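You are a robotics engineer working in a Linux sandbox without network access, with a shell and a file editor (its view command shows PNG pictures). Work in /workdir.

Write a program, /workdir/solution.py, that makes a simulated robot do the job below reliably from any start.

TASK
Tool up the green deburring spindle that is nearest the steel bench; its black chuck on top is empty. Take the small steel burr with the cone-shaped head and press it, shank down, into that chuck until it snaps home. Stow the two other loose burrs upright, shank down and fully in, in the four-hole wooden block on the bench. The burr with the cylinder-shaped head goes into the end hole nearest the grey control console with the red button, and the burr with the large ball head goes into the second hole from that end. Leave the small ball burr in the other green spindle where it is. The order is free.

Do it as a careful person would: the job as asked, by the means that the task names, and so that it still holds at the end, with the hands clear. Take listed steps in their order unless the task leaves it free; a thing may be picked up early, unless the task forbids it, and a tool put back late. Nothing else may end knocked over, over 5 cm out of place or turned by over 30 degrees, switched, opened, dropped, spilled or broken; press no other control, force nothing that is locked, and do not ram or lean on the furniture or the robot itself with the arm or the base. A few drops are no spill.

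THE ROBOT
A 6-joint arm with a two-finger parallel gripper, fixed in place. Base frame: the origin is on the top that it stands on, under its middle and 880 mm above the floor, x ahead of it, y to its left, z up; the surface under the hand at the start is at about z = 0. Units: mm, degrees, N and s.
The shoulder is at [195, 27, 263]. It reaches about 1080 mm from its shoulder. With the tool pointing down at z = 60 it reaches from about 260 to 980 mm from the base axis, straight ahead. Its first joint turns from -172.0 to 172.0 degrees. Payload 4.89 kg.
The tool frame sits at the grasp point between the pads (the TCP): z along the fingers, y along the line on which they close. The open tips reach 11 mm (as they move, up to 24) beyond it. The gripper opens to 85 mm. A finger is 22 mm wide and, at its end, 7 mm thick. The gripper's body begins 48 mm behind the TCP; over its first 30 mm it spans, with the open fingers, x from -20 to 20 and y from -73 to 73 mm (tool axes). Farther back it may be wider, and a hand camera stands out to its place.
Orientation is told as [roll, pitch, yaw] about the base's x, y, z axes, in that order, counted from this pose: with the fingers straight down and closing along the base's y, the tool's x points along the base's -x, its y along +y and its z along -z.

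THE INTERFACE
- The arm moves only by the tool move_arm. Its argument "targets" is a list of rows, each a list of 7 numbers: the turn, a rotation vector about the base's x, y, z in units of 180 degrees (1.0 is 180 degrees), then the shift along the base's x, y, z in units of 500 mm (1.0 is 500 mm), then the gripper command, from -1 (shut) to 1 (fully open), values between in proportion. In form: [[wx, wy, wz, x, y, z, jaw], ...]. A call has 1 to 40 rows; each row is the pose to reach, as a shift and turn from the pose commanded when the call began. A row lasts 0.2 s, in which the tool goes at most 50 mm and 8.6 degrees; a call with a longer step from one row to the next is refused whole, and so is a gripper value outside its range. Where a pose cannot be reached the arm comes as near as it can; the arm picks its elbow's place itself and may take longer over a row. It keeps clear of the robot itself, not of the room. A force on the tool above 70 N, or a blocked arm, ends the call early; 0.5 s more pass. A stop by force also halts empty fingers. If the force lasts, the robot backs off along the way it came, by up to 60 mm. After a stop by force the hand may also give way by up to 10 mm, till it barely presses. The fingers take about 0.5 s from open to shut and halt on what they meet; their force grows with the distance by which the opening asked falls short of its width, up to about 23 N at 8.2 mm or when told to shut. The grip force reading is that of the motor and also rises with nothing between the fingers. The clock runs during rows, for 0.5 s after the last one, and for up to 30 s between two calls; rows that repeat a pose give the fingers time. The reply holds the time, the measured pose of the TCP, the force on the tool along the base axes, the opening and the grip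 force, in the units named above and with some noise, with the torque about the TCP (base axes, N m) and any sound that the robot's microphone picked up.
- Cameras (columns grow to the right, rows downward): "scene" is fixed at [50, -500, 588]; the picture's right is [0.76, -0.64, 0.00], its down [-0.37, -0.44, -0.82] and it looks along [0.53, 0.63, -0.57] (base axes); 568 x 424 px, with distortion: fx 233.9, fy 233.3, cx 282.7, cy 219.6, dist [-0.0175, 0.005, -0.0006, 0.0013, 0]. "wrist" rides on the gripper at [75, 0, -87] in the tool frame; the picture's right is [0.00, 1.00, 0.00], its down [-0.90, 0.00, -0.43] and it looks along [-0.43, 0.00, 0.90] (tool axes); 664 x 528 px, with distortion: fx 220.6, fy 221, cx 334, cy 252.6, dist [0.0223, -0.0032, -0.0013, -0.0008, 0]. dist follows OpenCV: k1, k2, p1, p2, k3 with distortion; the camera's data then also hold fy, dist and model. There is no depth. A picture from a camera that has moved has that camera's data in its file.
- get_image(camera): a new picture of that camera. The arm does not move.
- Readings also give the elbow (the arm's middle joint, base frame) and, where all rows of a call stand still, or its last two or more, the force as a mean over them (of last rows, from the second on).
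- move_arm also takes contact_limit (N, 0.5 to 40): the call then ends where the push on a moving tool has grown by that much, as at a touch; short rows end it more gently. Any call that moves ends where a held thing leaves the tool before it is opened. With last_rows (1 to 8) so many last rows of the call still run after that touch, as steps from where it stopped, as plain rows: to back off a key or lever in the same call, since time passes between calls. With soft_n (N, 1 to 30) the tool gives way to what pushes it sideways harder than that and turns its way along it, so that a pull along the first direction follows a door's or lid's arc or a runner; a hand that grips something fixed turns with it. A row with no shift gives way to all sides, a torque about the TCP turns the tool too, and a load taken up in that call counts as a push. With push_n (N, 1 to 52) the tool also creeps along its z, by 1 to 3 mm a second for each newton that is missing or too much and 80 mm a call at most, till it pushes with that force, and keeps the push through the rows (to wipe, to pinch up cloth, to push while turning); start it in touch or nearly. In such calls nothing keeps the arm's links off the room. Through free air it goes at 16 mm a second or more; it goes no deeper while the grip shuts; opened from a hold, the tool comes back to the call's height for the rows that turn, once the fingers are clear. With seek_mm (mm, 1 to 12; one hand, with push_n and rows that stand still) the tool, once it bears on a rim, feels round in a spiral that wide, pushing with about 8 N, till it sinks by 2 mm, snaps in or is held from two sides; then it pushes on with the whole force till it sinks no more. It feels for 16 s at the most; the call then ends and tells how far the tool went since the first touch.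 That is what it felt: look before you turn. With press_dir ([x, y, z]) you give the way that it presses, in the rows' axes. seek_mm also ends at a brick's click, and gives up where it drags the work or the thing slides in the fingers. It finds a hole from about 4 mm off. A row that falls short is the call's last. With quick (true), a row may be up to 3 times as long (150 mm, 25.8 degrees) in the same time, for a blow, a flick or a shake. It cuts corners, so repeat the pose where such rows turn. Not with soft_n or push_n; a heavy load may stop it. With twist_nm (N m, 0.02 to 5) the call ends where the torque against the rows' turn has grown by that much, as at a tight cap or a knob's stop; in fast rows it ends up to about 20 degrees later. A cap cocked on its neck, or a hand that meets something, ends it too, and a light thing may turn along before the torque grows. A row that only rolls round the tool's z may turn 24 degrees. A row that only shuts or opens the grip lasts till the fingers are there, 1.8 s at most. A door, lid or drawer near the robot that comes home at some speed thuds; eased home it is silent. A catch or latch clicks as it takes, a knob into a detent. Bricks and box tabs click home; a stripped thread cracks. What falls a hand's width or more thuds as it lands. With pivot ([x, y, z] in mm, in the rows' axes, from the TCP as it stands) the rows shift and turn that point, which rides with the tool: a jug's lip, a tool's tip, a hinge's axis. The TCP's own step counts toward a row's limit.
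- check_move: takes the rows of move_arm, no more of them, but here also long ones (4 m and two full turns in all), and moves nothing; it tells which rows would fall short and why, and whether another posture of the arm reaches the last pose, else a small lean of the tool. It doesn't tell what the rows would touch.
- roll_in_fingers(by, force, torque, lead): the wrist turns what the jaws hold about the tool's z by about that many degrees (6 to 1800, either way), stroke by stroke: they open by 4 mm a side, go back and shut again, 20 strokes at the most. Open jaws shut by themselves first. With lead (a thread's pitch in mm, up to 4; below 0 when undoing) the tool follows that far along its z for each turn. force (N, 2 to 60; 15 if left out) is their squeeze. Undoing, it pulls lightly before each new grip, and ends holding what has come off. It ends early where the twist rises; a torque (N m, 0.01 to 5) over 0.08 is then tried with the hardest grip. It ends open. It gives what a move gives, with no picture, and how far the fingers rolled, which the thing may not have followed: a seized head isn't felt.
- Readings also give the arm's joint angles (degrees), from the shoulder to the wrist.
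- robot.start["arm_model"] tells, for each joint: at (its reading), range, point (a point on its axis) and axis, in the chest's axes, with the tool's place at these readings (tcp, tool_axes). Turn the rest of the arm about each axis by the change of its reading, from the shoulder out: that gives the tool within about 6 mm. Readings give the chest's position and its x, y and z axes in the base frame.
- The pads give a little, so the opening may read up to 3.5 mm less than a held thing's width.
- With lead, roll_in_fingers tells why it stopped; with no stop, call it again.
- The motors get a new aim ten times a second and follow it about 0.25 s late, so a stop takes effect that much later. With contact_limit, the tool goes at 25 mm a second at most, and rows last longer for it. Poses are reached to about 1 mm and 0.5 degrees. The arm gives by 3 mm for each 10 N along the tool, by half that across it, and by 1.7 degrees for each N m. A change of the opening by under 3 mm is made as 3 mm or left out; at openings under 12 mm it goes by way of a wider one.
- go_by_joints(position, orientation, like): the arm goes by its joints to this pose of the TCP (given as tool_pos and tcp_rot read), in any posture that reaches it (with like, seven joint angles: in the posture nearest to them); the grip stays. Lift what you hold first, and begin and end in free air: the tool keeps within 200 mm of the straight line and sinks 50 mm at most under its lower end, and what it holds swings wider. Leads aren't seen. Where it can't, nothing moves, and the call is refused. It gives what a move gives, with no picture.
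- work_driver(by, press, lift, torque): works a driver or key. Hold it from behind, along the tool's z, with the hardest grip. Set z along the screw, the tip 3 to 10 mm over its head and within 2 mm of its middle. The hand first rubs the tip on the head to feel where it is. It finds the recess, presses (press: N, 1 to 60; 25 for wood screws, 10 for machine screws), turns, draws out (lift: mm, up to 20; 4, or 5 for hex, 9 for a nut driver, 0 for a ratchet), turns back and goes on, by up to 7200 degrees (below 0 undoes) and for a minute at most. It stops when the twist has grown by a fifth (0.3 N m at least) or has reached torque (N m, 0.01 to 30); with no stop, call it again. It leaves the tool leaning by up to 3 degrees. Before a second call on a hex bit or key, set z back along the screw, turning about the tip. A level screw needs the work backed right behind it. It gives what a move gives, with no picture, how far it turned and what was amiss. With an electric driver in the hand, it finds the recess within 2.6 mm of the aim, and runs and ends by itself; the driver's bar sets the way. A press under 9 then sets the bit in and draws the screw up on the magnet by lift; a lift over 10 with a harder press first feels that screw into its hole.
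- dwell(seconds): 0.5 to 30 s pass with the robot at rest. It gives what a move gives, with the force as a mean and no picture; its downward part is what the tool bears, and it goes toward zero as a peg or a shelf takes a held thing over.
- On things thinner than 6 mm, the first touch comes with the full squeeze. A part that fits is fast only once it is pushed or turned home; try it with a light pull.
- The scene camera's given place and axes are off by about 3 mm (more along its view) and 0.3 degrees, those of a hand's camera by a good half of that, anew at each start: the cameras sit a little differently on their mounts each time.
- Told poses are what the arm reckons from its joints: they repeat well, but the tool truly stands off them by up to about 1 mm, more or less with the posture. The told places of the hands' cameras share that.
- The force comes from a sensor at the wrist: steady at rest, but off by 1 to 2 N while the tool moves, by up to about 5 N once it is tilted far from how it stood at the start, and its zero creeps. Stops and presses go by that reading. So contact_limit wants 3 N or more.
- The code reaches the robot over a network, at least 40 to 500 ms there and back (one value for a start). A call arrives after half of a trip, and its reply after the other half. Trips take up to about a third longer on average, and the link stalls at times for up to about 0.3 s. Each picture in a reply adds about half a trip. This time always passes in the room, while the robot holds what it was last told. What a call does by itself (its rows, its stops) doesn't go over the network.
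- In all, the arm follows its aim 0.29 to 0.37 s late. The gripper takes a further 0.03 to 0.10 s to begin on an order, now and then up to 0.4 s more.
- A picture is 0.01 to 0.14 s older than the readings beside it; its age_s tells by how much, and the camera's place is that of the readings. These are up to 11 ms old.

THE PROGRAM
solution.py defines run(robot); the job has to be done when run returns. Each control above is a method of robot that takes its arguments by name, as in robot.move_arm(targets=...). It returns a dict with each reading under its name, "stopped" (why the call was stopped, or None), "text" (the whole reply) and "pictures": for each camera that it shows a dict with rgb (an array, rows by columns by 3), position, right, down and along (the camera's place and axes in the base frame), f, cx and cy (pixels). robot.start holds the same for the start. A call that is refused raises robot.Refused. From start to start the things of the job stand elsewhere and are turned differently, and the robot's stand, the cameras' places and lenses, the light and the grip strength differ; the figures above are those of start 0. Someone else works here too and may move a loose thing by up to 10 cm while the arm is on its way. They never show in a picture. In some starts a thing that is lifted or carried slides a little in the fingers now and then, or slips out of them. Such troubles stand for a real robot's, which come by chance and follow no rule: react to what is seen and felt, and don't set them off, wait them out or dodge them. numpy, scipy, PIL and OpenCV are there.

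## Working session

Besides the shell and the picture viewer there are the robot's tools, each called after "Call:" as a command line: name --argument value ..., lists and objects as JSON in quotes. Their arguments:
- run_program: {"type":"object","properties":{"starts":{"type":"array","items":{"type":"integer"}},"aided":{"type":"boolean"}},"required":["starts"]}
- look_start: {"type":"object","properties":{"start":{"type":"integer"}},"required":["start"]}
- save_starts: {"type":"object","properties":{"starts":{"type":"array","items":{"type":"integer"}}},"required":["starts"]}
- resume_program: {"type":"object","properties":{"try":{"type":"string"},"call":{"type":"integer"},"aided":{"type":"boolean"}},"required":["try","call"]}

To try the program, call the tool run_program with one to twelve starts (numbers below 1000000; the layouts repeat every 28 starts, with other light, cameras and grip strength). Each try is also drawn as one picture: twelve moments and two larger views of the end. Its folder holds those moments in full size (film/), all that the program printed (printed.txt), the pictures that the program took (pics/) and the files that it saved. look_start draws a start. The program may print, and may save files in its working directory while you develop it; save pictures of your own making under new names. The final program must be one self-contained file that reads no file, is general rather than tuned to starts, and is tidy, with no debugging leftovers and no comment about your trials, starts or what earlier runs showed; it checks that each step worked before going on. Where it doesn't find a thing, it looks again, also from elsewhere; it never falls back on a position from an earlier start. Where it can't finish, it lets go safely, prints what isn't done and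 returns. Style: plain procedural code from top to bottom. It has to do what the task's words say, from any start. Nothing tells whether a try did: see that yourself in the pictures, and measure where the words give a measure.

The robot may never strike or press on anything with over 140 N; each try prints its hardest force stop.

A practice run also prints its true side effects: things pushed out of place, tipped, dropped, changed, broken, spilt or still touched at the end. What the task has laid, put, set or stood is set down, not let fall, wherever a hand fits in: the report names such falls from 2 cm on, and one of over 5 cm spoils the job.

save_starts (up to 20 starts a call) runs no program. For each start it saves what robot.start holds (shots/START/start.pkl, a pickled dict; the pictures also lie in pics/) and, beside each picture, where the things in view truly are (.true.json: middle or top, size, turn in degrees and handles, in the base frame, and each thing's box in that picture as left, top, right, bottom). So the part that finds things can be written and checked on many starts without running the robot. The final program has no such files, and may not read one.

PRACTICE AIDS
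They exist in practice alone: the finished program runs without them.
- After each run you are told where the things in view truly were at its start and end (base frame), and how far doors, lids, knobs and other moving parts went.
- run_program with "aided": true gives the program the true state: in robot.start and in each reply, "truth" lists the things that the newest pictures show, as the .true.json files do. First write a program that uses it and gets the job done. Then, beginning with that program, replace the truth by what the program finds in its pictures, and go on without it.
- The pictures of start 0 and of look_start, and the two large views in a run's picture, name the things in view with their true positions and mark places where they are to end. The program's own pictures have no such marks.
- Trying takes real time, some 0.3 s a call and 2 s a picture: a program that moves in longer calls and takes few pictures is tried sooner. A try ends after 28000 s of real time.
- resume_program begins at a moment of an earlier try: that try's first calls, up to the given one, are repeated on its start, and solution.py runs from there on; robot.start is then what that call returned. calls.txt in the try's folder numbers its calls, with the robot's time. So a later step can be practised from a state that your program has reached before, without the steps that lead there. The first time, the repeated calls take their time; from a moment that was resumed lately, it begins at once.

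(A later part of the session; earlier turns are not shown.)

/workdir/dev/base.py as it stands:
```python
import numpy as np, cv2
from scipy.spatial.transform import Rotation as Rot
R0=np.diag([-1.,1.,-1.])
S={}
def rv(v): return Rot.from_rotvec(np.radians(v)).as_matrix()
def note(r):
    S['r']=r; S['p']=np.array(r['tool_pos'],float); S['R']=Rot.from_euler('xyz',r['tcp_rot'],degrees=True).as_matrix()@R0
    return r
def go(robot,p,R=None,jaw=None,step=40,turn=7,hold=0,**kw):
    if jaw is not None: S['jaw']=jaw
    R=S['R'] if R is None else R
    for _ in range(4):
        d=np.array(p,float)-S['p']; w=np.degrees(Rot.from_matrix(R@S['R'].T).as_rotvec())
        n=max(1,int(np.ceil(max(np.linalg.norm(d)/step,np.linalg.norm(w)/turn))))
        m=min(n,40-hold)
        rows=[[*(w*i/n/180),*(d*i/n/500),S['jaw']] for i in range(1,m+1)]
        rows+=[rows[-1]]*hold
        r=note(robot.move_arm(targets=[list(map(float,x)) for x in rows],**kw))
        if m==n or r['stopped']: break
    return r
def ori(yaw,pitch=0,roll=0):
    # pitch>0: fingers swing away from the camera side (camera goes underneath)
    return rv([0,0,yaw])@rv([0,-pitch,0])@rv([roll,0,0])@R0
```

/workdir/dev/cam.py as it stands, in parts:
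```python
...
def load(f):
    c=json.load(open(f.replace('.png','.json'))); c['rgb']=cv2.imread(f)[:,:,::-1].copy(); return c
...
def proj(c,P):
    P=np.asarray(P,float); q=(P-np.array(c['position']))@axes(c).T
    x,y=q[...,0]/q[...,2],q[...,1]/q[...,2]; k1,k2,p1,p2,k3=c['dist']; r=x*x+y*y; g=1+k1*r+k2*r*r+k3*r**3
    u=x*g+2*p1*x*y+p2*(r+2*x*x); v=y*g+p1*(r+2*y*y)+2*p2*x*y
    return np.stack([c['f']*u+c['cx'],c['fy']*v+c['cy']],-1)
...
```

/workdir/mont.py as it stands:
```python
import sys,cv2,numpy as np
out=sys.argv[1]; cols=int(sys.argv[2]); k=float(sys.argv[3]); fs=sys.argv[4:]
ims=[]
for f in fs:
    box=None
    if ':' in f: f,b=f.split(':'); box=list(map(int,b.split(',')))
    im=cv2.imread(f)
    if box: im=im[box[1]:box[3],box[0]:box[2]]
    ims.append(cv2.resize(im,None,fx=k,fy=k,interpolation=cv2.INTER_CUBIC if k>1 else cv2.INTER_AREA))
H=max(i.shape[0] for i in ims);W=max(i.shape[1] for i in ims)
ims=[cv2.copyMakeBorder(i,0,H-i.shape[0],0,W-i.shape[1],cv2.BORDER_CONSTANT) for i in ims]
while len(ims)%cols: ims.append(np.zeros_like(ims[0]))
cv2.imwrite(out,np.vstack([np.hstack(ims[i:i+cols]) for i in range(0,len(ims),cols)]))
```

View /tmp/a.png

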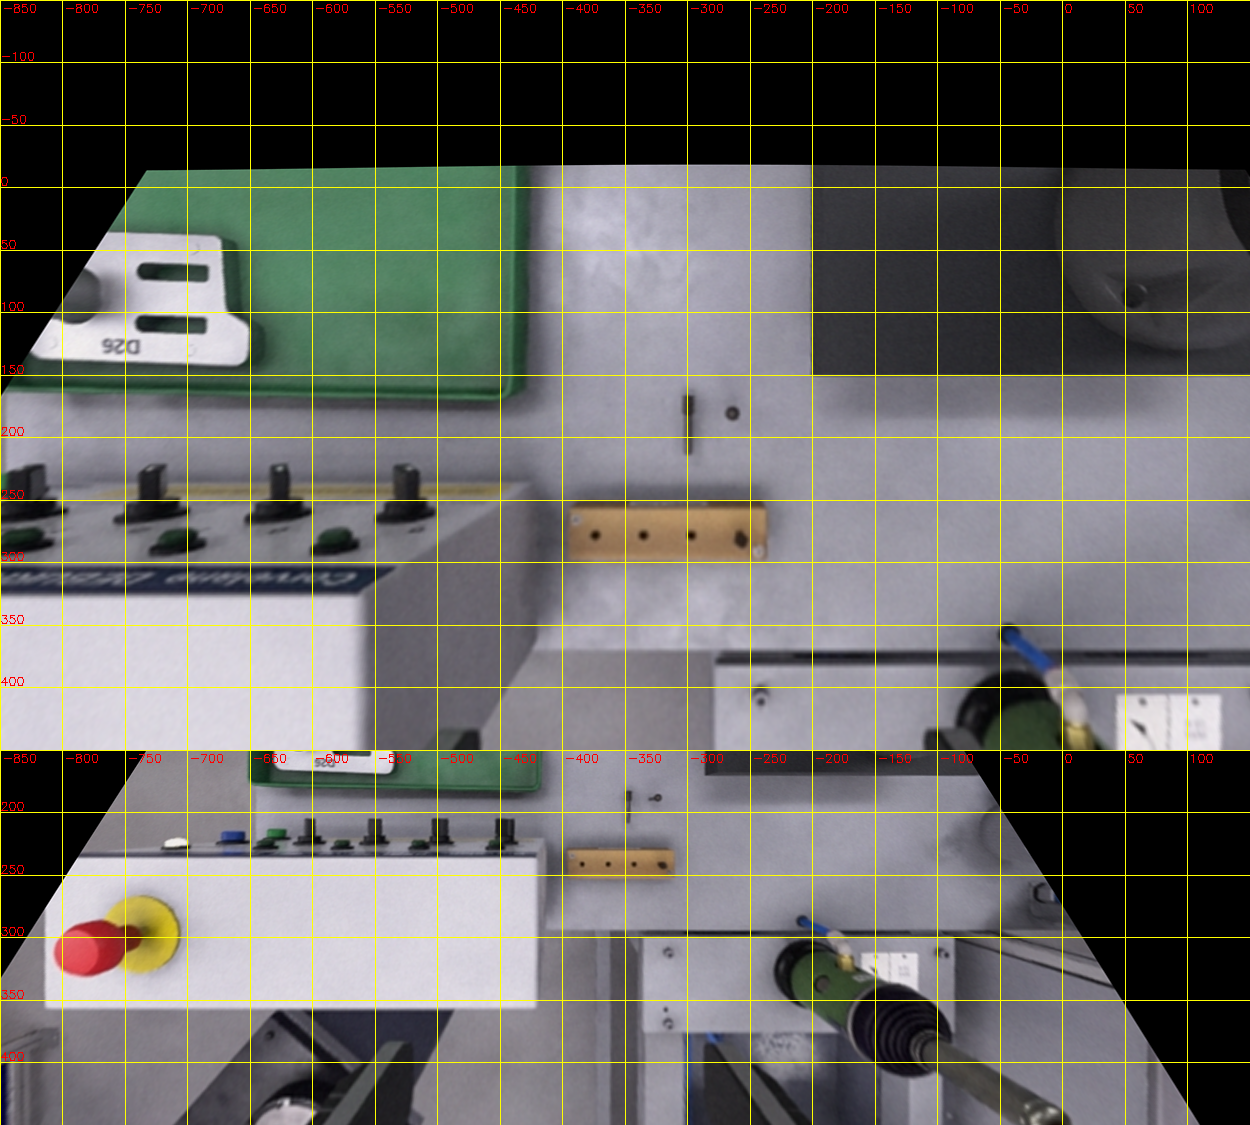

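```bash
cd /workdir; cat > dev/e2.py <<'E'
def run(robot):
    note(robot.start); S['jaw']=1
    c=robot.start['pictures']['scene']
    P=np.array([300,-380,400.])
    az=np.degrees(np.arctan2(P[1]-c['position'][1],P[0]-c['position'][0]))
    for yaw,jaw in ((az-90,-1),(az,-1),(az,-.5),(az,1)):
        r=go(robot,P,ori(yaw),jaw=jaw,hold=5); print(r['tool_pos'],r['tcp_rot'],r['gripper_width'])
        robot.get_image(camera='scene')
    for j in (-1,-.9,-.8,-.7,-.6,-.5,-.3,0,.5,1):
        r=go(robot,P,ori(az),jaw=j,hold=5); print(j,r['gripper_width'],r['gripper_force'])
        if j in (-1,-.7,-.5,0): robot.get_image(camera='wrist')
E
cat dev/base.py dev/e2.py > solution.py
```

```text
(no output)
```

Call:
run_program --starts '[4]'

```text
start 4: the program ran to its end; ended at 35 s after 22 calls; force stops 0; side effects: none; picture: runs/005_start4/film.png
truly, at the start (base frame, mm): near spindle chuck middle [428.0, -45.0, 273.0], turned to 0.0 degrees (shut 0.0, open 360.0); cylinder burr middle [189.0, -300.0, 4.0], turned -90.0 degrees; fourth burr hole top [270.0, -369.0, 8.0], turned -90.0 degrees; large ball burr middle [99.0, -329.0, 23.0], turned 4.0 degrees; third burr hole top [270.0, -333.0, 8.0], turned -90.0 degrees; small ball burr middle [780.0, -35.0, 284.0], turned -90.0 degrees; far spindle chuck middle [780.0, -35.0, 267.0], turned to 0.0 degrees (shut 0.0, open 360.0); near spindle nose middle [428.0, -45.0, 204.0], turned to 0.0 degrees (shut -4.0, open 4.0); far spindle nose middle [780.0, -35.0, 201.0], turned to 0.0 degrees (shut -4.0, open 4.0)
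truly, at the end (base frame, mm): near spindle chuck middle [428.0, -45.0, 273.0], turned to 0.0 degrees (shut 0.0, open 360.0); cylinder burr middle [189.0, -300.0, 4.0], turned -90.0 degrees; fourth burr hole top [270.0, -369.0, 8.0], turned -90.0 degrees; large ball burr middle [99.0, -329.0, 23.0], turned 4.0 degrees; third burr hole top [270.0, -333.0, 8.0], turned -90.0 degrees; near spindle switch middle [219.0, -465.0, 110.0], turned to 0.0 degrees (shut 0.0, open 80.0); far spindle switch middle [219.0, -540.0, 110.0], turned to 0.0 degrees (shut 0.0, open 80.0); near brush switch middle [219.0, -615.0, 110.0], turned to 0.0 degrees (shut 0.0, open 80.0); cone burr middle [270.0, -261.0, 33.0], turned -90.0 degrees; console emergency stop button middle [300.0, -750.0, 250.0], slid to 0.0 (shut 0.0, open 6.0); near spindle nose middle [428.0, -45.0, 204.0], turned to 0.0 degrees (shut -4.0, open 4.0); far brush switch middle [219.0, -690.0, 110.0], turned to 0.0 degrees (shut 0.0, open 80.0)
truly, parts that move: near spindle chuck turns from 0 (shut) to 360 (open) degrees: 0 at the start, 0 to 0 on the way, 0 at the end; far spindle chuck turns from 0 (shut) to 360 (open) degrees: 0 at the start, 0 to 0 on the way, 0 at the end; near spindle nose turns from -4 (shut) to 4 (open) degrees: 0 at the start, 0 to 0 on the way, 0 at the end; far spindle nose turns from -4 (shut) to 4 (open) degrees: 0 at the start, 0 to 0 on the way, 0 at the end; near spindle switch turns from 0 (shut) to 80 (open) degrees: 0 at the start, 0 to 0 on the way, 0 at the end; far spindle switch turns from 0 (shut) to 80 (open) degrees: 0 at the start, 0 to 0 on the way, 0 at the end; near brush switch turns from 0 (shut) to 80 (open) degrees: 0 at the start, 0 to 0 on the way, 0 at the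 end; console emergency stop button slides from 0 (shut) to 6 (open) mm: 0 at the start, 0 to 0 on the way, 0 at the end
[299.9, -379.5, 399.8] [0.0, 0.2, -64.1] 0.0
[300.5, -380.4, 399.8] [0.0, -0.2, 25.4] 0.0
[299.5, -380.6, 400.8] [0.0, -0.2, 25.4] 20.9
[300.3, -379.8, 400.0] [0.0, 0.2, 25.9] 85.3
-1 0.0 34.3
-0.9 4.1 0.2
-0.8 8.0 0.0
-0.7 12.7 0.0
-0.6 16.8 0.0
-0.5 20.9 0.1
-0.3 30.0 0.1
0 42.8 0.0
0.5 64.0 0.1
1 84.8 0.0
```

```bash
cd /workdir; ls runs/005_start4/pics/*.png; python3 - <<'E'
import sys; sys.path.insert(0,'dev')
from cam import *
from base import *
import glob
fs=sorted(glob.glob('runs/005_start4/pics/*scene.png'))[1:]
out=[]
for f,yaw,ax in zip(fs,(-64.1,25.4,25.4,25.9),(0,1,1,1)):
    c=load(f); R=ori(yaw); P=np.array([300,-380,400.]); s=.6
    Z,A=np.meshgrid(np.arange(-300,40,s),np.arange(-130,130,s),indexing='ij')
    uv=proj(c,P+Z[...,None]*R[:,2]+A[...,None]*R[:,ax]).astype(np.float32)
    im=cv2.remap(c['rgb'][:,:,::-1].copy(),uv[...,0],uv[...,1],cv2.INTER_CUBIC)
    im=(255*(im/255.)**.6).astype(np.uint8)
    for z in range(-300,40,25):
        cv2.line(im,(0,int((z+300)/s)),(999,int((z+300)/s)),(0,255,255),1); cv2.putText(im,str(z),(0,int((z+300)/s)-2),0,.4,(0,0,255))
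    for a in range(-125,130,25):
        cv2.line(im,(int((a+130)/s),0),(int((a+130)/s),999),(0,255,255),1); cv2.putText(im,str(a),(int((a+130)/s)+1,12),0,.35,(0,0,255))
    out.append(im)
cv2.imwrite('/tmp/a.png',np.hstack(out))
E
```

```text
runs/005_start4/pics/000_scene.png
runs/005_start4/pics/000_wrist.png
runs/005_start4/pics/002_scene.png
runs/005_start4/pics/004_scene.png
runs/005_start4/pics/006_scene.png
runs/005_start4/pics/008_scene.png
runs/005_start4/pics/010_wrist.png
runs/005_start4/pics/015_wrist.png
runs/005_start4/pics/019_wrist.png
runs/005_start4/pics/022_wrist.png
```

View /tmp/a.png

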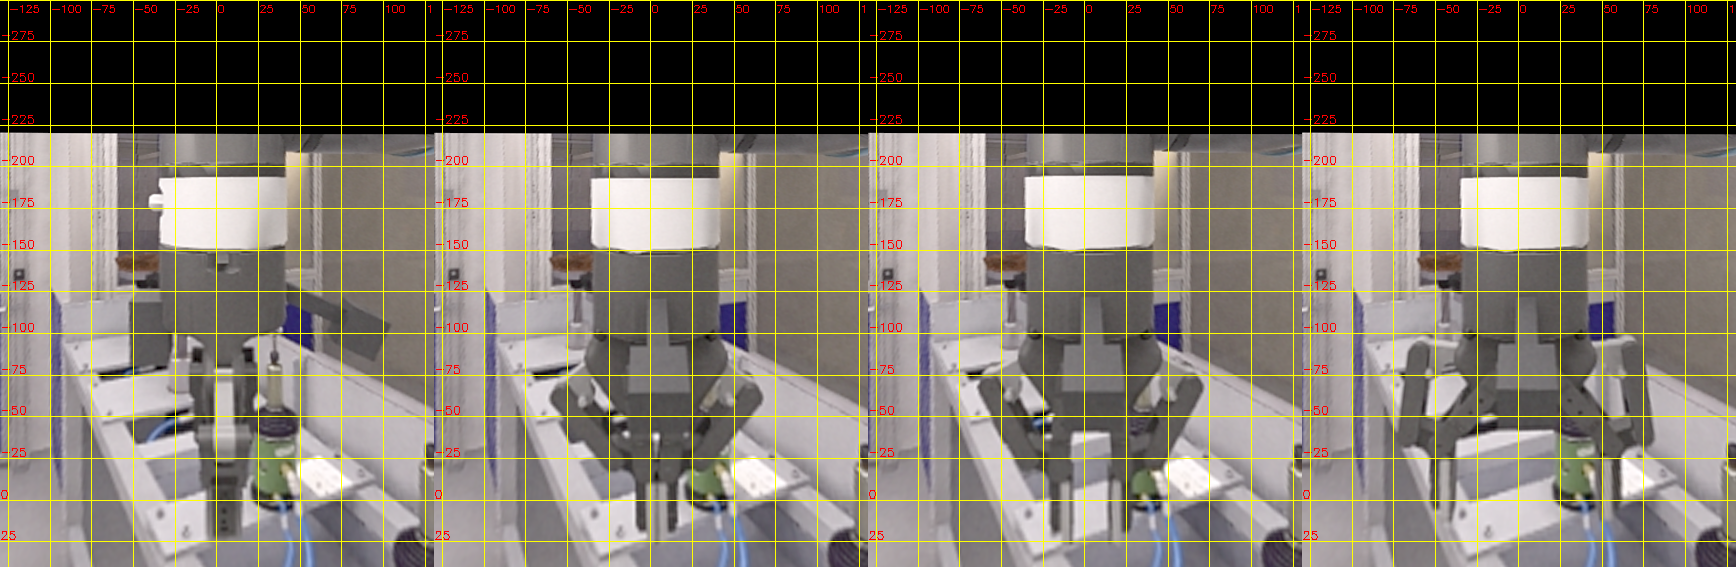

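```bash
cd /workdir; cat >> dev/base.py <<'E'
def jw(w): return w/42.5-1
def show(tag,r):
    extra=[l for l in r['text'].split('\n') if not l.startswith(('time','tool_pos','tcp_rot','wrist_','gripper_','joint','elbow','chest'))]
    print(tag,r.get('time'),r['tool_pos'],r['tcp_rot'],'F',r['wrist_force'],'T',r['wrist_torque'],'w',r['gripper_width'],r['gripper_force'],r['stopped'],extra)
def tr(robot,cam='wrist'):
    r=robot.get_image(camera=cam)
    for t in r.get('truth',[]):
        if 'burr' in t['name'] and 'hole' not in t['name'] and 'small' not in t['name']: print('    ',t['name'],t['centre'],t['tilt'],t['yaw'],t['foot_top_z'])
        if t['name']=='near spindle nose' and t['now']: print('    nose',t['now'])
    return r
E
cat > dev/e3.py <<'E'
def run(robot):
    note(robot.start); S['jaw']=jw(26)
    R=ori(0)
    go(robot,[270,-261,380],R)
    go(robot,[270,-261,100],R)
    show('pre',go(robot,[270,-261,58],R,step=10,hold=2)); tr(robot)
    show('shut',go(robot,S['p'],R,jaw=-1,hold=3)); tr(robot)
    show('lift',go(robot,[270,-261,100],R,step=8,hold=2)); tr(robot)
    go(robot,[270,-261,345],R)
    show('over',go(robot,[428,-44.4,345],R,hold=2)); tr(robot)
    show('over',go(robot,[428,-44.4,336],R,hold=2)); tr(robot)
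    for z in (333,331,329,326,323,320,318,316,315,314,313,312,311,310,309,308):
        r=go(robot,[428,-44.4,z],R,hold=3); show(z,r)
        if z in (331,320,314,308): tr(robot)
        if r['wrist_force'][2]>35: break
    show('pull',go(robot,S['p']+[0,0,3],R,hold=3)); tr(robot)
    show('open',go(robot,S['p'],R,jaw=jw(30),hold=3)); tr(robot)
    go(robot,[428,-44.4,360],R); tr(robot)
    go(robot,[400,-44.4,350],ori(0,40)); tr(robot)
E
cat dev/base.py dev/e3.py > solution.py
```

```text
(no output)
```

Call:
run_program --starts '[0]' --aided true

```text
start 0: the program ran to its end; ended at 48 s after 41 calls; force stops 0; side effects: none; picture: runs/006_start0/film.png
truly, at the start (base frame, mm): near spindle chuck middle [428.0, -44.0, 273.0], turned to 0.0 degrees (shut 0.0, open 360.0); cylinder burr middle [189.0, -300.0, 4.0], turned -90.0 degrees; fourth burr hole top [270.0, -369.0, 8.0], turned -90.0 degrees; large ball burr middle [178.0, -267.0, 23.0], turned 109.0 degrees; third burr hole top [270.0, -333.0, 8.0], turned -90.0 degrees; near spindle switch middle [219.0, -465.0, 110.0], turned to 0.0 degrees (shut 0.0, open 80.0); far spindle switch middle [219.0, -540.0, 110.0], turned to 0.0 degrees (shut 0.0, open 80.0); near brush switch middle [219.0, -615.0, 110.0], turned to 0.0 degrees (shut 0.0, open 80.0); console emergency stop button middle [300.0, -750.0, 250.0], slid to 0.0 (shut 0.0, open 6.0); cone burr middle [270.0, -261.0, 33.0], turned -90.0 degrees; far brush switch middle [219.0, -690.0, 110.0], turned to 0.0 degrees (shut 0.0, open 80.0); near spindle nose middle [428.0, -44.0, 204.0], turned to 0.0 degrees (shut -4.0, open 4.0)
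truly, at the end (base frame, mm): near spindle chuck middle [428.0, -44.0, 273.0], turned to -13.5 degrees (shut 0.0, open 360.0); cylinder burr middle [189.0, -300.0, 4.0], turned -90.0 degrees; fourth burr hole top [270.0, -369.0, 8.0], turned -90.0 degrees; large ball burr middle [178.0, -267.0, 23.0], turned 109.0 degrees; third burr hole top [270.0, -333.0, 8.0], turned -90.0 degrees; cone burr middle [434.0, -51.0, 304.0], turned -75.0 degrees; near spindle nose middle [428.0, -44.0, 204.0], turned to -0.0 degrees (shut -4.0, open 4.0); small ball burr middle [780.0, -35.0, 284.0], turned -90.0 degrees; far spindle chuck middle [780.0, -35.0, 267.0], turned to 0.0 degrees (shut 0.0, open 360.0); far spindle nose middle [780.0, -35.0, 201.0], turned to 0.0 degrees (shut -4.0, open 4.0)
truly, parts that move: near spindle chuck turns from 0 (shut) to 360 (open) degrees: 0 at the start, -14 to 15.2 on the way, -13.5 at the end; near spindle switch turns from 0 (shut) to 80 (open) degrees: 0 at the start, 0 to 0 on the way, 0 at the end; far spindle switch turns from 0 (shut) to 80 (open) degrees: 0 at the start, 0 to 0 on the way, 0 at the end; near brush switch turns from 0 (shut) to 80 (open) degrees: 0 at the start, 0 to 0 on the way, 0 at the end; console emergency stop button slides from 0 (shut) to 6 (open) mm: 0 at the start, 0 to 0 on the way, 0 at the end; far brush switch turns from 0 (shut) to 80 (open) degrees: 0 at the start, 0 to 0 on the way, 0 at the end; near spindle nose turns from -4 (shut) to 4 (open) degrees: 0 at the start, -0.7 to 0.8 on the way, -0 at the end; far spindle nose turns from -4 (shut) to 4 (open) degrees: 0 at the start, 0 to 0 on the way, 0 at the end
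 -0.01] w 10.4 22.7 None ['mean force: [-0.41, 1.62, 13.14]']
314 31.7 [428.5, -44.7, 314.4] [0.0, -0.1, 0.1] F [-0.5, 2.1, 12.9] T [0.17, -0.04, 0.01] w 10.4 22.8 None ['mean force: [-0.46, 1.78, 13.24]']
     cylinder burr [189.0, -300.0, 4.0] 87 -90.0 [-2.0, 10.0]
     large ball burr [178.0, -267.0, 23.0] 0 109.0 [0.0, 45.0]
     cone burr [428.0, -44.0, 307.0] 5 -88.0 [281.0, 332.0]
    nose 0.8
313 33.3 [427.7, -44.5, 313.1] [0.0, -0.1, 0.0] F [-0.2, 1.7, 12.9] T [0.21, -0.05, 0.01] w 10.4 22.9 None ['mean force: [-0.27, 1.73, 12.9]']
312 34.8 [427.6, -44.1, 311.5] [-0.1, -0.2, 0.0] F [-0.1, 2.2, 12.7] T [0.09, -0.08, 0.0] w 10.4 22.7 None ['mean force: [-0.45, 2.06, 12.33]']
311 36.3 [428.6, -44.2, 311.4] [-0.1, 0.3, 0.1] F [0.0, 1.1, 12.7] T [0.19, -0.05, -0.01] w 10.4 23.0 None ['mean force: [-0.18, 1.79, 12.84]']
310 37.8 [427.7, -44.5, 310.4] [-0.1, 0.0, 0.1] F [-0.3, 1.4, 15.3] T [0.14, -0.03, 0.0] w 9.9 23.2 None ['mean force: [-0.26, 1.24, 15.4]']
309 39.3 [428.1, -44.7, 309.1] [0.2, -0.1, -0.2] F [-0.9, 1.8, 15.5] T [0.15, -0.05, 0.01] w 9.9 23.0 None ['mean force: [-0.56, 1.48, 15.59]']
308 40.8 [427.9, -44.0, 307.8] [0.1, -0.2, -0.2] F [-0.4, 0.7, 15.5] T [0.14, -0.05, 0.0] w 9.9 22.8 None ['mean force: [-0.4, 1.02, 15.38]']
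     cylinder burr [189.0, -300.0, 4.0] 87 -90.0 [-2.0, 10.0]
     large ball burr [178.0, -267.0, 23.0] 0 109.0 [0.0, 45.0]
     cone burr [428.0, -44.0, 307.0] 3 -73.0 [281.0, 332.0]
    nose 0.4
pull 42.4 [427.7, -44.4, 307.8] [-0.2, 0.4, 0.1] F [0.8, 0.3, 7.7] T [0.12, -0.1, 0.01] w 9.9 22.1 None ['mean force: [0.51, 0.98, 7.91]']
     cylinder burr [189.0, -300.0, 4.0] 87 -90.0 [-2.0, 10.0]
     large ball burr [178.0, -267.0, 23.0] 0 109.0 [0.0, 45.0]
     cone burr [428.0, -44.0, 307.0] 3 -73.0 [281.0, 332.0]
    nose 0.3
open 44.4 [427.5, -44.4, 305.3] [0.2, 0.1, 0.1] F [-0.3, -0.4, 0.0] T [0.06, -0.06, -0.01] w 29.6 0.1 None ['mean force: [-0.19, -0.34, -0.04]']
     cylinder burr [189.0, -300.0, 4.0] 87 -90.0 [-2.0, 10.0]
     large ball burr [178.0, -267.0, 23.0] 0 109.0 [0.0, 45.0]
     cone burr [433.0, -51.0, 305.0] 23 -74.0 [279.0, 330.0]
     cylinder burr [189.0, -300.0, 4.0] 87 -90.0 [-2.0, 10.0]
     large ball burr [178.0, -267.0, 23.0] 0 109.0 [0.0, 45.0]
     cone burr [434.0, -51.0, 304.0] 21 -75.0 [278.0, 330.0]
     cylinder burr [189.0, -300.0, 4.0] 87 -90.0 [-2.0, 10.0]
     large ball burr [178.0, -267.0, 23.0] 0 109.0 [0.0, 45.0]
     cone burr [434.0, -51.0, 304.0] 21 -75.0 [278.0, 330.0]
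```

```bash
cd /workdir; d=$(ls -d runs/* | tail -1); cat $d/printed.txt | grep -v -E "cylinder|ball"; ls $d/pics/*.png | xargs -n1 basename | tr '\n' ' '
```

```text
pre 6.0 [269.8, -261.5, 57.0] [0.0, 0.0, 0.0] F [-0.3, -0.2, 0.7] T [0.04, -0.06, 0.01] w 25.6 0.1 None ['mean force: [-0.28, -0.39, 0.54]']
     cone burr [270.0, -261.0, 33.0] 0 -90.0 [8.0, 58.0]
shut 7.8 [269.8, -261.5, 57.1] [0.0, 0.0, 0.0] F [-0.3, -0.3, 1.0] T [0.05, -0.06, 0.01] w 10.9 23.4 None ['mean force: [-0.35, -0.24, 1.03]']
     cone burr [270.0, -261.0, 33.0] 1 -90.0 [8.0, 58.0]
lift 10.2 [269.9, -261.1, 100.0] [0.0, 0.0, 0.0] F [-0.2, -0.1, -0.2] T [0.02, -0.04, -0.01] w 10.9 22.4 None ['mean force: [-0.15, -0.14, -0.12]']
     cone burr [270.0, -261.0, 76.0] 1 -90.0 [51.0, 101.0]
over 14.9 [427.9, -44.2, 345.1] [0.1, -0.1, 0.0] F [0.2, -0.6, 0.1] T [0.08, -0.01, 0.01] w 10.9 22.4 None ['mean force: [0.85, 0.17, 0.13]']
     cone burr [428.0, -43.0, 322.0] 8 -90.0 [296.0, 347.0]
over 16.3 [428.3, -44.6, 335.8] [0.1, -0.1, 0.0] F [-0.2, -0.5, 0.6] T [0.09, -0.06, 0.01] w 10.9 22.9 None ['mean force: [-0.05, -0.42, 0.38]']
     cone burr [428.0, -44.0, 312.0] 8 -90.0 [287.0, 338.0]
333 17.9 [428.3, -44.5, 332.6] [-0.3, 0.3, 0.0] F [-0.3, -0.2, 0.3] T [0.03, -0.07, 0.01] w 10.9 22.5 None ['mean force: [-0.36, -0.28, 0.24]']
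331 19.4 [428.1, -44.5, 331.5] [0.1, -0.1, 0.0] F [0.0, -0.1, 0.0] T [0.02, -0.02, 0.0] w 10.9 23.0 None ['mean force: [-0.19, -0.21, -0.12]']
     cone burr [428.0, -44.0, 308.0] 8 -90.0 [283.0, 334.0]
329 21.0 [428.1, -44.4, 329.9] [0.0, -0.1, 0.0] F [-0.1, -0.4, 3.2] T [0.04, -0.07, -0.01] w 10.9 22.9 None ['mean force: [0.19, -0.65, 2.49]']
326 22.5 [428.3, -45.2, 329.4] [-0.2, -0.3, 0.0] F [0.0, -2.3, 10.3] T [0.03, -0.04, 0.0] w 10.9 22.7 None ['mean force: [-0.09, -2.25, 10.38]']
323 24.0 [427.7, -44.1, 323.4] [0.1, -0.1, 0.0] F [0.0, -0.5, 12.3] T [0.02, -0.03, 0.0] w 10.9 22.7 None ['mean force: [0.19, -0.56, 12.32]']
320 25.5 [428.4, -44.1, 319.8] [0.0, 0.4, 0.0] F [0.2, 0.1, 12.6] T [0.22, 0.02, -0.01] w 10.9 22.7 None ['mean force: [-0.02, 0.18, 12.62]']
     cone burr [428.0, -43.0, 307.0] 6 -90.0 [281.0, 332.0]
    nose 0.3
318 27.1 [427.5, -43.9, 317.6] [0.2, 0.0, 0.0] F [0.1, 0.6, 11.6] T [0.14, 0.03, 0.0] w 10.9 22.9 None ['mean force: [-0.09, 0.34, 12.52]']
316 28.7 [428.0, -44.4, 316.1] [0.2, -0.1, 0.0] F [0.0, 1.7, 13.2] T [0.12, -0.03, -0.01] w 10.9 22.5 None ['mean force: [-0.12, 1.57, 13.09]']
315 30.2 [428.2, -44.5, 315.7] [-0.1, 0.1, 0.0] F [-0.4, 1.7, 13.3] T [0.19, -0.07, -0.01] w 10.4 22.7 None ['mean force: [-0.41, 1.62, 13.14]']
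314 31.7 [428.5, -44.7, 314.4] [0.0, -0.1, 0.1] F [-0.5, 2.1, 12.9] T [0.17, -0.04, 0.01] w 10.4 22.8 None ['mean force: [-0.46, 1.78, 13.24]']
     cone burr [428.0, -44.0, 307.0] 5 -88.0 [281.0, 332.0]
    nose 0.8
313 33.3 [427.7, -44.5, 313.1] [0.0, -0.1, 0.0] F [-0.2, 1.7, 12.9] T [0.21, -0.05, 0.01] w 10.4 22.9 None ['mean force: [-0.27, 1.73, 12.9]']
312 34.8 [427.6, -44.1, 311.5] [-0.1, -0.2, 0.0] F [-0.1, 2.2, 12.7] T [0.09, -0.08, 0.0] w 10.4 22.7 None ['mean force: [-0.45, 2.06, 12.33]']
311 36.3 [428.6, -44.2, 311.4] [-0.1, 0.3, 0.1] F [0.0, 1.1, 12.7] T [0.19, -0.05, -0.01] w 10.4 23.0 None ['mean force: [-0.18, 1.79, 12.84]']
310 37.8 [427.7, -44.5, 310.4] [-0.1, 0.0, 0.1] F [-0.3, 1.4, 15.3] T [0.14, -0.03, 0.0] w 9.9 23.2 None ['mean force: [-0.26, 1.24, 15.4]']
309 39.3 [428.1, -44.7, 309.1] [0.2, -0.1, -0.2] F [-0.9, 1.8, 15.5] T [0.15, -0.05, 0.01] w 9.9 23.0 None ['mean force: [-0.56, 1.48, 15.59]']
308 40.8 [427.9, -44.0, 307.8] [0.1, -0.2, -0.2] F [-0.4, 0.7, 15.5] T [0.14, -0.05, 0.0] w 9.9 22.8 None ['mean force: [-0.4, 1.02, 15.38]']
     cone burr [428.0, -44.0, 307.0] 3 -73.0 [281.0, 332.0]
    nose 0.4
pull 42.4 [427.7, -44.4, 307.8] [-0.2, 0.4, 0.1] F [0.8, 0.3, 7.7] T [0.12, -0.1, 0.01] w 9.9 22.1 None ['mean force: [0.51, 0.98, 7.91]']
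     cone burr [428.0, -44.0, 307.0] 3 -73.0 [281.0, 332.0]
    nose 0.3
open 44.4 [427.5, -44.4, 305.3] [0.2, 0.1, 0.1] F [-0.3, -0.4, 0.0] T [0.06, -0.06, -0.01] w 29.6 0.1 None ['mean force: [-0.19, -0.34, -0.04]']
     cone burr [433.0, -51.0, 305.0] 23 -74.0 [279.0, 330.0]
     cone burr [434.0, -51.0, 304.0] 21 -75.0 [278.0, 330.0]
     cone burr [434.0, -51.0, 304.0] 21 -75.0 [278.0, 330.0]
000_scene.png 000_wrist.png 005_wrist.png 007_wrist.png 009_wrist.png 013_wrist.png 015_wrist.png 019_wrist.png 025_wrist.png 031_wrist.png 039_wrist.png 042_wrist.png 044_wrist.png 046_wrist.png 049_wrist.png 
```

```bash
cd /workdir/runs/006_start0/pics; B=274,200,394,380; python3 ../../../mont.py /tmp/a.png 5 3 005_wrist.png:$B 007_wrist.png:$B 009_wrist.png:$B 013_wrist.png:$B 015_wrist.png:$B 019_wrist.png:$B 025_wrist.png:$B 039_wrist.png:$B 044_wrist.png:$B 049_wrist.png:$B
```

```text
(no output)
```

View /tmp/a.png

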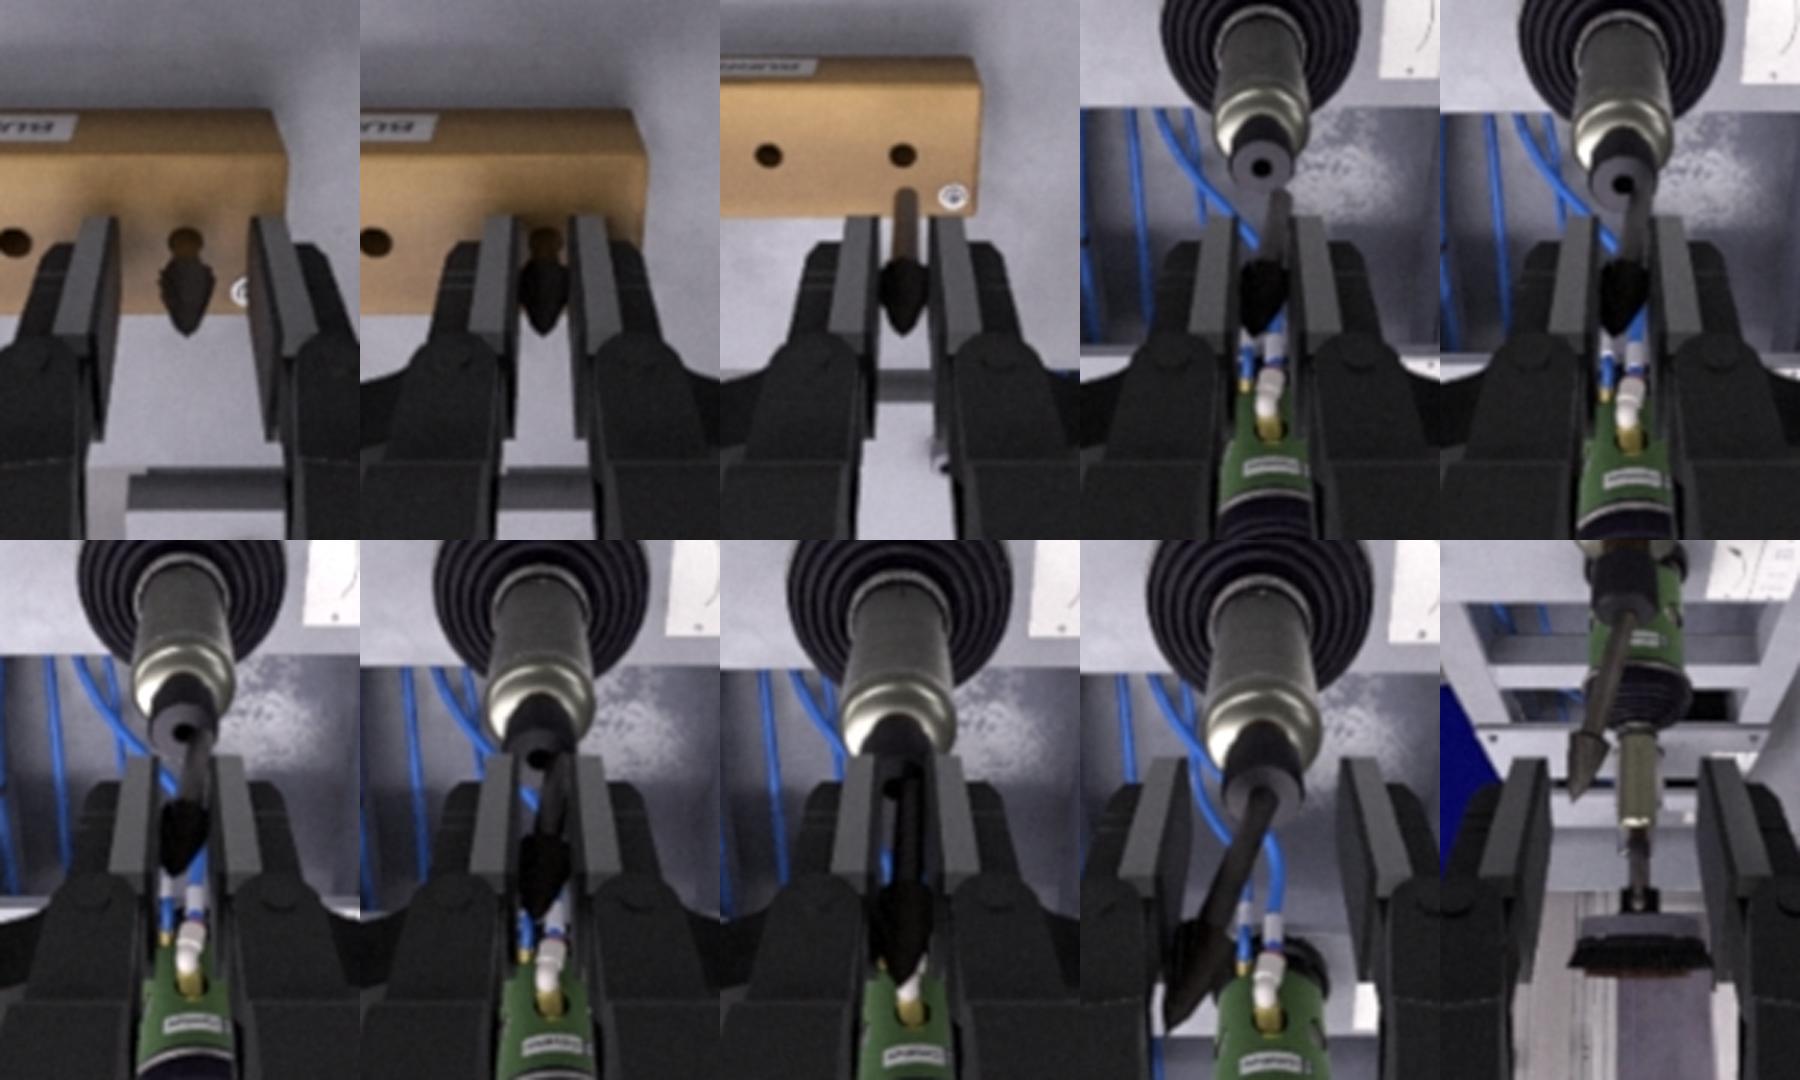

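```bash
cd /workdir; python3 - <<'E'
s=open('dev/base.py').read()
a=s.index('def go('); b=s.index('def ori(')
s=s[:a]+'''def go(robot,p,R=None,jaw=None,step=40,turn=7,hold=0,**kw):
    if 'cp' not in S: S['cp'],S['cR']=S['p'],S['R']
    if jaw is not None: S['jaw']=jaw
    R=S['cR'] if R is None else R
    p=S['cp'] if p is None else p
    for _ in range(4):
        d=np.array(p,float)-S['cp']; w=np.degrees(Rot.from_matrix(R@S['cR'].T).as_rotvec())
        n=max(1,int(np.ceil(max(np.linalg.norm(d)/step,np.linalg.norm(w)/turn))))
        m=min(n,40-hold)
        rows=[[*(w*i/n/180),*(d*i/n/500),S['jaw']] for i in range(1,m+1)]
        rows+=[rows[-1]]*hold
        r=note(robot.move_arm(targets=[list(map(float,x)) for x in rows],**kw))
        S['cp'],S['cR']=S['cp']+d*m/n,rv(w*m/n)@S['cR']
        if r['stopped'] or 'push_n' in kw: S['cp'],S['cR']=S['p'],S['R']
        if m==n or r['stopped']: break
    return r
'''+s[b:]
s=s.replace("def tr(robot,cam='wrist'):","def tr(robot,cam='wrist',only='burr'):").replace("if 'burr' in t['name'] and","if only in t['name'] and")
open('dev/base.py','w').write(s)
E
cat > dev/e4.py <<'E'
def run(robot):
    note(robot.start); S['jaw']=jw(26)
    R=ori(0); T=lambda: tr(robot,only='cone')
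    go(robot,[270,-261,380],R)
    go(robot,[270,-261,100],R)
    for z,yaw in ((58,0),(52,0),(64,0),(58,15),(58,30)):
        print('=====',z,yaw); R=ori(yaw)
        go(robot,[270,-261,z],R,step=10,hold=2); T()
        show('shut',go(robot,None,R,jaw=-1,hold=3)); T()
        go(robot,[270,-261,z+10],R,step=8,hold=2); T()
        for k in range(2):
            robot.dwell(seconds=4); T()
        go(robot,[270,-261,z],R,step=8,hold=2); T()
        go(robot,None,R,jaw=jw(26),hold=3)
    R=ori(0)
    go(robot,[270,-261,58],R,step=10,hold=2); T()
    show('shut',go(robot,None,R,jaw=-1,hold=3)); T()
    go(robot,[270,-261,100],R,step=8,hold=2); T()
    for k in range(4):
        robot.dwell(seconds=3); T()
    for k in range(3):
        go(robot,[270,-261,160],R,step=40); T()
        go(robot,[270,-221,160],R,step=40); T()
E
cat dev/base.py dev/e4.py > solution.py; cat > last.sh <<'E'
d=$(ls -d /workdir/runs/* | tail -1); echo $d; cat $d/printed.txt; ls $d/pics/*.png | xargs -n1 basename | sed 's/_wrist.png//' | tr '\n' ' '
E
```

```text
(no output)
```

Call:
run_program --starts '[0]' --aided true

```text
start 0: the program ran to its end; ended at 120 s after 93 calls; force stops 0; side effects: burr cone is still touched; picture: runs/007_start0/film.png
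truly, at the start (base frame, mm): near spindle chuck middle [428.0, -44.0, 273.0], turned to 0.0 degrees (shut 0.0, open 360.0); cylinder burr middle [189.0, -300.0, 4.0], turned -90.0 degrees; fourth burr hole top [270.0, -369.0, 8.0], turned -90.0 degrees; large ball burr middle [178.0, -267.0, 23.0], turned 109.0 degrees; third burr hole top [270.0, -333.0, 8.0], turned -90.0 degrees; near spindle switch middle [219.0, -465.0, 110.0], turned to 0.0 degrees (shut 0.0, open 80.0); far spindle switch middle [219.0, -540.0, 110.0], turned to 0.0 degrees (shut 0.0, open 80.0); near brush switch middle [219.0, -615.0, 110.0], turned to 0.0 degrees (shut 0.0, open 80.0); console emergency stop button middle [300.0, -750.0, 250.0], slid to 0.0 (shut 0.0, open 6.0); cone burr middle [270.0, -261.0, 33.0], turned -90.0 degrees; far brush switch middle [219.0, -690.0, 110.0], turned to 0.0 degrees (shut 0.0, open 80.0); near spindle nose middle [428.0, -44.0, 204.0], turned to 0.0 degrees (shut -4.0, open 4.0)
truly, at the end (base frame, mm): cylinder burr middle [189.0, -300.0, 4.0], turned -90.0 degrees; fourth burr hole top [270.0, -369.0, 8.0], turned -90.0 degrees; large ball burr middle [178.0, -267.0, 23.0], turned 109.0 degrees; third burr hole top [270.0, -333.0, 8.0], turned -90.0 degrees; cone burr middle [270.0, -221.0, 135.0], turned -70.0 degrees; near spindle nose middle [428.0, -44.0, 204.0], turned to 0.0 degrees (shut -4.0, open 4.0); near spindle switch middle [219.0, -465.0, 110.0], turned to 0.0 degrees (shut 0.0, open 80.0); far spindle air hose middle [573.0, -104.0, -93.0]; float air hose middle [575.0, -101.0, -102.0]
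truly, parts that move: near spindle chuck turns from 0 (shut) to 360 (open) degrees: 0 at the start, 0 to 0 on the way, 0 at the end; near spindle switch turns from 0 (shut) to 80 (open) degrees: 0 at the start, 0 to 0 on the way, 0 at the end; far spindle switch turns from 0 (shut) to 80 (open) degrees: 0 at the start, 0 to 0 on the way, 0 at the end; near brush switch turns from 0 (shut) to 80 (open) degrees: 0 at the start, 0 to 0 on the way, 0 at the end; console emergency stop button slides from 0 (shut) to 6 (open) mm: 0 at the start, 0 to 0 on the way, 0 at the end; far brush switch turns from 0 (shut) to 80 (open) degrees: 0 at the start, 0 to 0 on the way, 0 at the end; near spindle nose turns from -4 (shut) to 4 (open) degrees: 0 at the start, 0 to 0 on the way, 0 at the end
, 43.0] 2 -90.0 [18.0, 68.0]
     cone burr [270.0, -261.0, 33.0] 2 -90.0 [8.0, 58.0]
===== 64 0
     cone burr [270.0, -261.0, 33.0] 0 -90.0 [8.0, 58.0]
shut 42.6 [269.9, -260.6, 64.3] [0.0, 0.0, 0.0] F [-0.2, 0.0, 0.9] T [0.03, -0.04, -0.02] w 10.9 22.9 None ['mean force: [-0.04, -0.17, 0.46]']
     cone burr [270.0, -260.0, 33.0] 1 -90.0 [8.0, 58.0]
     cone burr [270.0, -261.0, 43.0] 1 -90.0 [17.0, 68.0]
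     cone burr [270.0, -261.0, 43.0] 1 -90.0 [17.0, 68.0]
     cone burr [270.0, -261.0, 42.0] 1 -90.0 [17.0, 68.0]
     cone burr [270.0, -260.0, 33.0] 1 -90.0 [8.0, 58.0]
===== 58 15
     cone burr [270.0, -261.0, 33.0] 0 -90.0 [8.0, 58.0]
shut 60.5 [269.9, -260.4, 58.4] [0.1, 0.0, 15.0] F [0.1, -0.1, 0.3] T [0.01, 0.0, 0.0] w 10.9 23.0 None ['mean force: [-0.1, -0.12, 0.43]']
     cone burr [270.0, -260.0, 33.0] 1 -90.0 [8.0, 58.0]
     cone burr [270.0, -260.0, 43.0] 1 -90.0 [17.0, 68.0]
     cone burr [270.0, -260.0, 43.0] 1 -90.0 [17.0, 68.0]
     cone burr [270.0, -260.0, 43.0] 1 -90.0 [17.0, 68.0]
     cone burr [270.0, -261.0, 33.0] 1 -90.0 [8.0, 58.0]
===== 58 30
     cone burr [270.0, -261.0, 33.0] 0 -90.0 [8.0, 58.0]
shut 78.3 [270.1, -260.7, 58.3] [0.1, 0.0, 29.8] F [0.2, 0.1, 1.2] T [0.01, -0.01, 0.0] w 10.9 22.9 None ['mean force: [0.15, -0.07, 0.34]']
     cone burr [270.0, -261.0, 33.0] 1 -90.0 [8.0, 58.0]
     cone burr [270.0, -260.0, 43.0] 1 -90.0 [18.0, 68.0]
     cone burr [270.0, -260.0, 43.0] 1 -90.0 [18.0, 68.0]
     cone burr [270.0, -260.0, 43.0] 1 -89.0 [18.0, 68.0]
     cone burr [270.0, -260.0, 33.0] 1 -89.0 [8.0, 58.0]
     cone burr [270.0, -261.0, 33.0] 0 -89.0 [8.0, 58.0]
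shut 96.6 [270.2, -260.3, 58.6] [0.1, -0.1, 0.0] F [-0.1, -0.5, 0.6] T [0.09, -0.03, 0.0] w 11.2 22.6 None ['mean force: [-0.16, -0.51, 0.65]']
     cone burr [270.0, -260.0, 33.0] 1 -89.0 [8.0, 58.0]
     cone burr [270.0, -261.0, 75.0] 1 -89.0 [50.0, 100.0]
     cone burr [270.0, -261.0, 75.0] 1 -89.0 [50.0, 100.0]
     cone burr [270.0, -261.0, 75.0] 1 -89.0 [50.0, 100.0]
     cone burr [270.0, -261.0, 75.0] 1 -89.0 [50.0, 100.0]
     cone burr [270.0, -261.0, 75.0] 1 -89.0 [50.0, 100.0]
     cone burr [270.0, -261.0, 135.0] 5 -70.0 [110.0, 160.0]
     cone burr [270.0, -222.0, 135.0] 5 -70.0 [110.0, 160.0]
     cone burr [270.0, -262.0, 135.0] 5 -70.0 [110.0, 160.0]
     cone burr [270.0, -222.0, 135.0] 5 -70.0 [109.0, 160.0]
     cone burr [270.0, -262.0, 135.0] 5 -70.0 [109.0, 160.0]
     cone burr [270.0, -221.0, 135.0] 5 -70.0 [109.0, 160.0]
```

```bash
bash /workdir/last.sh | cut -c1-130
```

```text
/workdir/runs/007_start0
===== 58 0
     cone burr [270.0, -261.0, 33.0] 0 -90.0 [8.0, 58.0]
shut 7.5 [269.8, -261.1, 58.4] [0.0, 0.0, 0.0] F [-0.5, -0.2, 1.1] T [0.03, -0.09, 0.02] w 11.2 23.4 None ['mean force: [-0.58, -0
     cone burr [270.0, -261.0, 33.0] 0 -90.0 [8.0, 58.0]
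     cone burr [270.0, -261.0, 43.0] 2 -90.0 [17.0, 68.0]
     cone burr [270.0, -261.0, 43.0] 2 -90.0 [18.0, 68.0]
     cone burr [270.0, -261.0, 43.0] 2 -90.0 [18.0, 68.0]
     cone burr [270.0, -261.0, 33.0] 2 -90.0 [8.0, 58.0]
===== 52 0
     cone burr [270.0, -262.0, 33.0] 0 -90.0 [8.0, 58.0]
shut 25.0 [269.8, -260.8, 52.6] [0.0, 0.0, 0.0] F [0.4, -1.3, 0.5] T [0.19, 0.03, -0.02] w 10.9 23.3 None ['mean force: [0.3, -0.6
     cone burr [270.0, -261.0, 33.0] 2 -90.0 [8.0, 58.0]
     cone burr [270.0, -261.0, 43.0] 2 -90.0 [18.0, 68.0]
     cone burr [270.0, -261.0, 43.0] 2 -90.0 [18.0, 68.0]
     cone burr [270.0, -261.0, 43.0] 2 -90.0 [18.0, 68.0]
     cone burr [270.0, -261.0, 33.0] 2 -90.0 [8.0, 58.0]
===== 64 0
     cone burr [270.0, -261.0, 33.0] 0 -90.0 [8.0, 58.0]
shut 42.6 [269.9, -260.6, 64.3] [0.0, 0.0, 0.0] F [-0.2, 0.0, 0.9] T [0.03, -0.04, -0.02] w 10.9 22.9 None ['mean force: [-0.04, -
     cone burr [270.0, -260.0, 33.0] 1 -90.0 [8.0, 58.0]
     cone burr [270.0, -261.0, 43.0] 1 -90.0 [17.0, 68.0]
     cone burr [270.0, -261.0, 43.0] 1 -90.0 [17.0, 68.0]
     cone burr [270.0, -261.0, 42.0] 1 -90.0 [17.0, 68.0]
     cone burr [270.0, -260.0, 33.0] 1 -90.0 [8.0, 58.0]
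===== 58 15
     cone burr [270.0, -261.0, 33.0] 0 -90.0 [8.0, 58.0]
shut 60.5 [269.9, -260.4, 58.4] [0.1, 0.0, 15.0] F [0.1, -0.1, 0.3] T [0.01, 0.0, 0.0] w 10.9 23.0 None ['mean force: [-0.1, -0.12
     cone burr [270.0, -260.0, 33.0] 1 -90.0 [8.0, 58.0]
     cone burr [270.0, -260.0, 43.0] 1 -90.0 [17.0, 68.0]
     cone burr [270.0, -260.0, 43.0] 1 -90.0 [17.0, 68.0]
     cone burr [270.0, -260.0, 43.0] 1 -90.0 [17.0, 68.0]
     cone burr [270.0, -261.0, 33.0] 1 -90.0 [8.0, 58.0]
===== 58 30
     cone burr [270.0, -261.0, 33.0] 0 -90.0 [8.0, 58.0]
shut 78.3 [270.1, -260.7, 58.3] [0.1, 0.0, 29.8] F [0.2, 0.1, 1.2] T [0.01, -0.01, 0.0] w 10.9 22.9 None ['mean force: [0.15, -0.0
     cone burr [270.0, -261.0, 33.0] 1 -90.0 [8.0, 58.0]
     cone burr [270.0, -260.0, 43.0] 1 -90.0 [18.0, 68.0]
     cone burr [270.0, -260.0, 43.0] 1 -90.0 [18.0, 68.0]
     cone burr [270.0, -260.0, 43.0] 1 -89.0 [18.0, 68.0]
     cone burr [270.0, -260.0, 33.0] 1 -89.0 [8.0, 58.0]
     cone burr [270.0, -261.0, 33.0] 0 -89.0 [8.0, 58.0]
shut 96.6 [270.2, -260.3, 58.6] [0.1, -0.1, 0.0] F [-0.1, -0.5, 0.6] T [0.09, -0.03, 0.0] w 11.2 22.6 None ['mean force: [-0.16, -
     cone burr [270.0, -260.0, 33.0] 1 -89.0 [8.0, 58.0]
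     cone burr [270.0, -261.0, 75.0] 1 -89.0 [50.0, 100.0]
     cone burr [270.0, -261.0, 75.0] 1 -89.0 [50.0, 100.0]
     cone burr [270.0, -261.0, 75.0] 1 -89.0 [50.0, 100.0]
     cone burr [270.0, -261.0, 75.0] 1 -89.0 [50.0, 100.0]
     cone burr [270.0, -261.0, 75.0] 1 -89.0 [50.0, 100.0]
     cone burr [270.0, -261.0, 135.0] 5 -70.0 [110.0, 160.0]
     cone burr [270.0, -222.0, 135.0] 5 -70.0 [110.0, 160.0]
     cone burr [270.0, -262.0, 135.0] 5 -70.0 [110.0, 160.0]
     cone burr [270.0, -222.0, 135.0] 5 -70.0 [109.0, 160.0]
     cone burr [270.0, -262.0, 135.0] 5 -70.0 [109.0, 160.0]
     cone burr [270.0, -221.0, 135.0] 5 -70.0 [109.0, 160.0]
000_scene.png 000 005 007 009 012 014 017 020 022 025 027 030 032 035 038 040 043 045 048 051 054 056 059 061 064 067 070 072 075 
```

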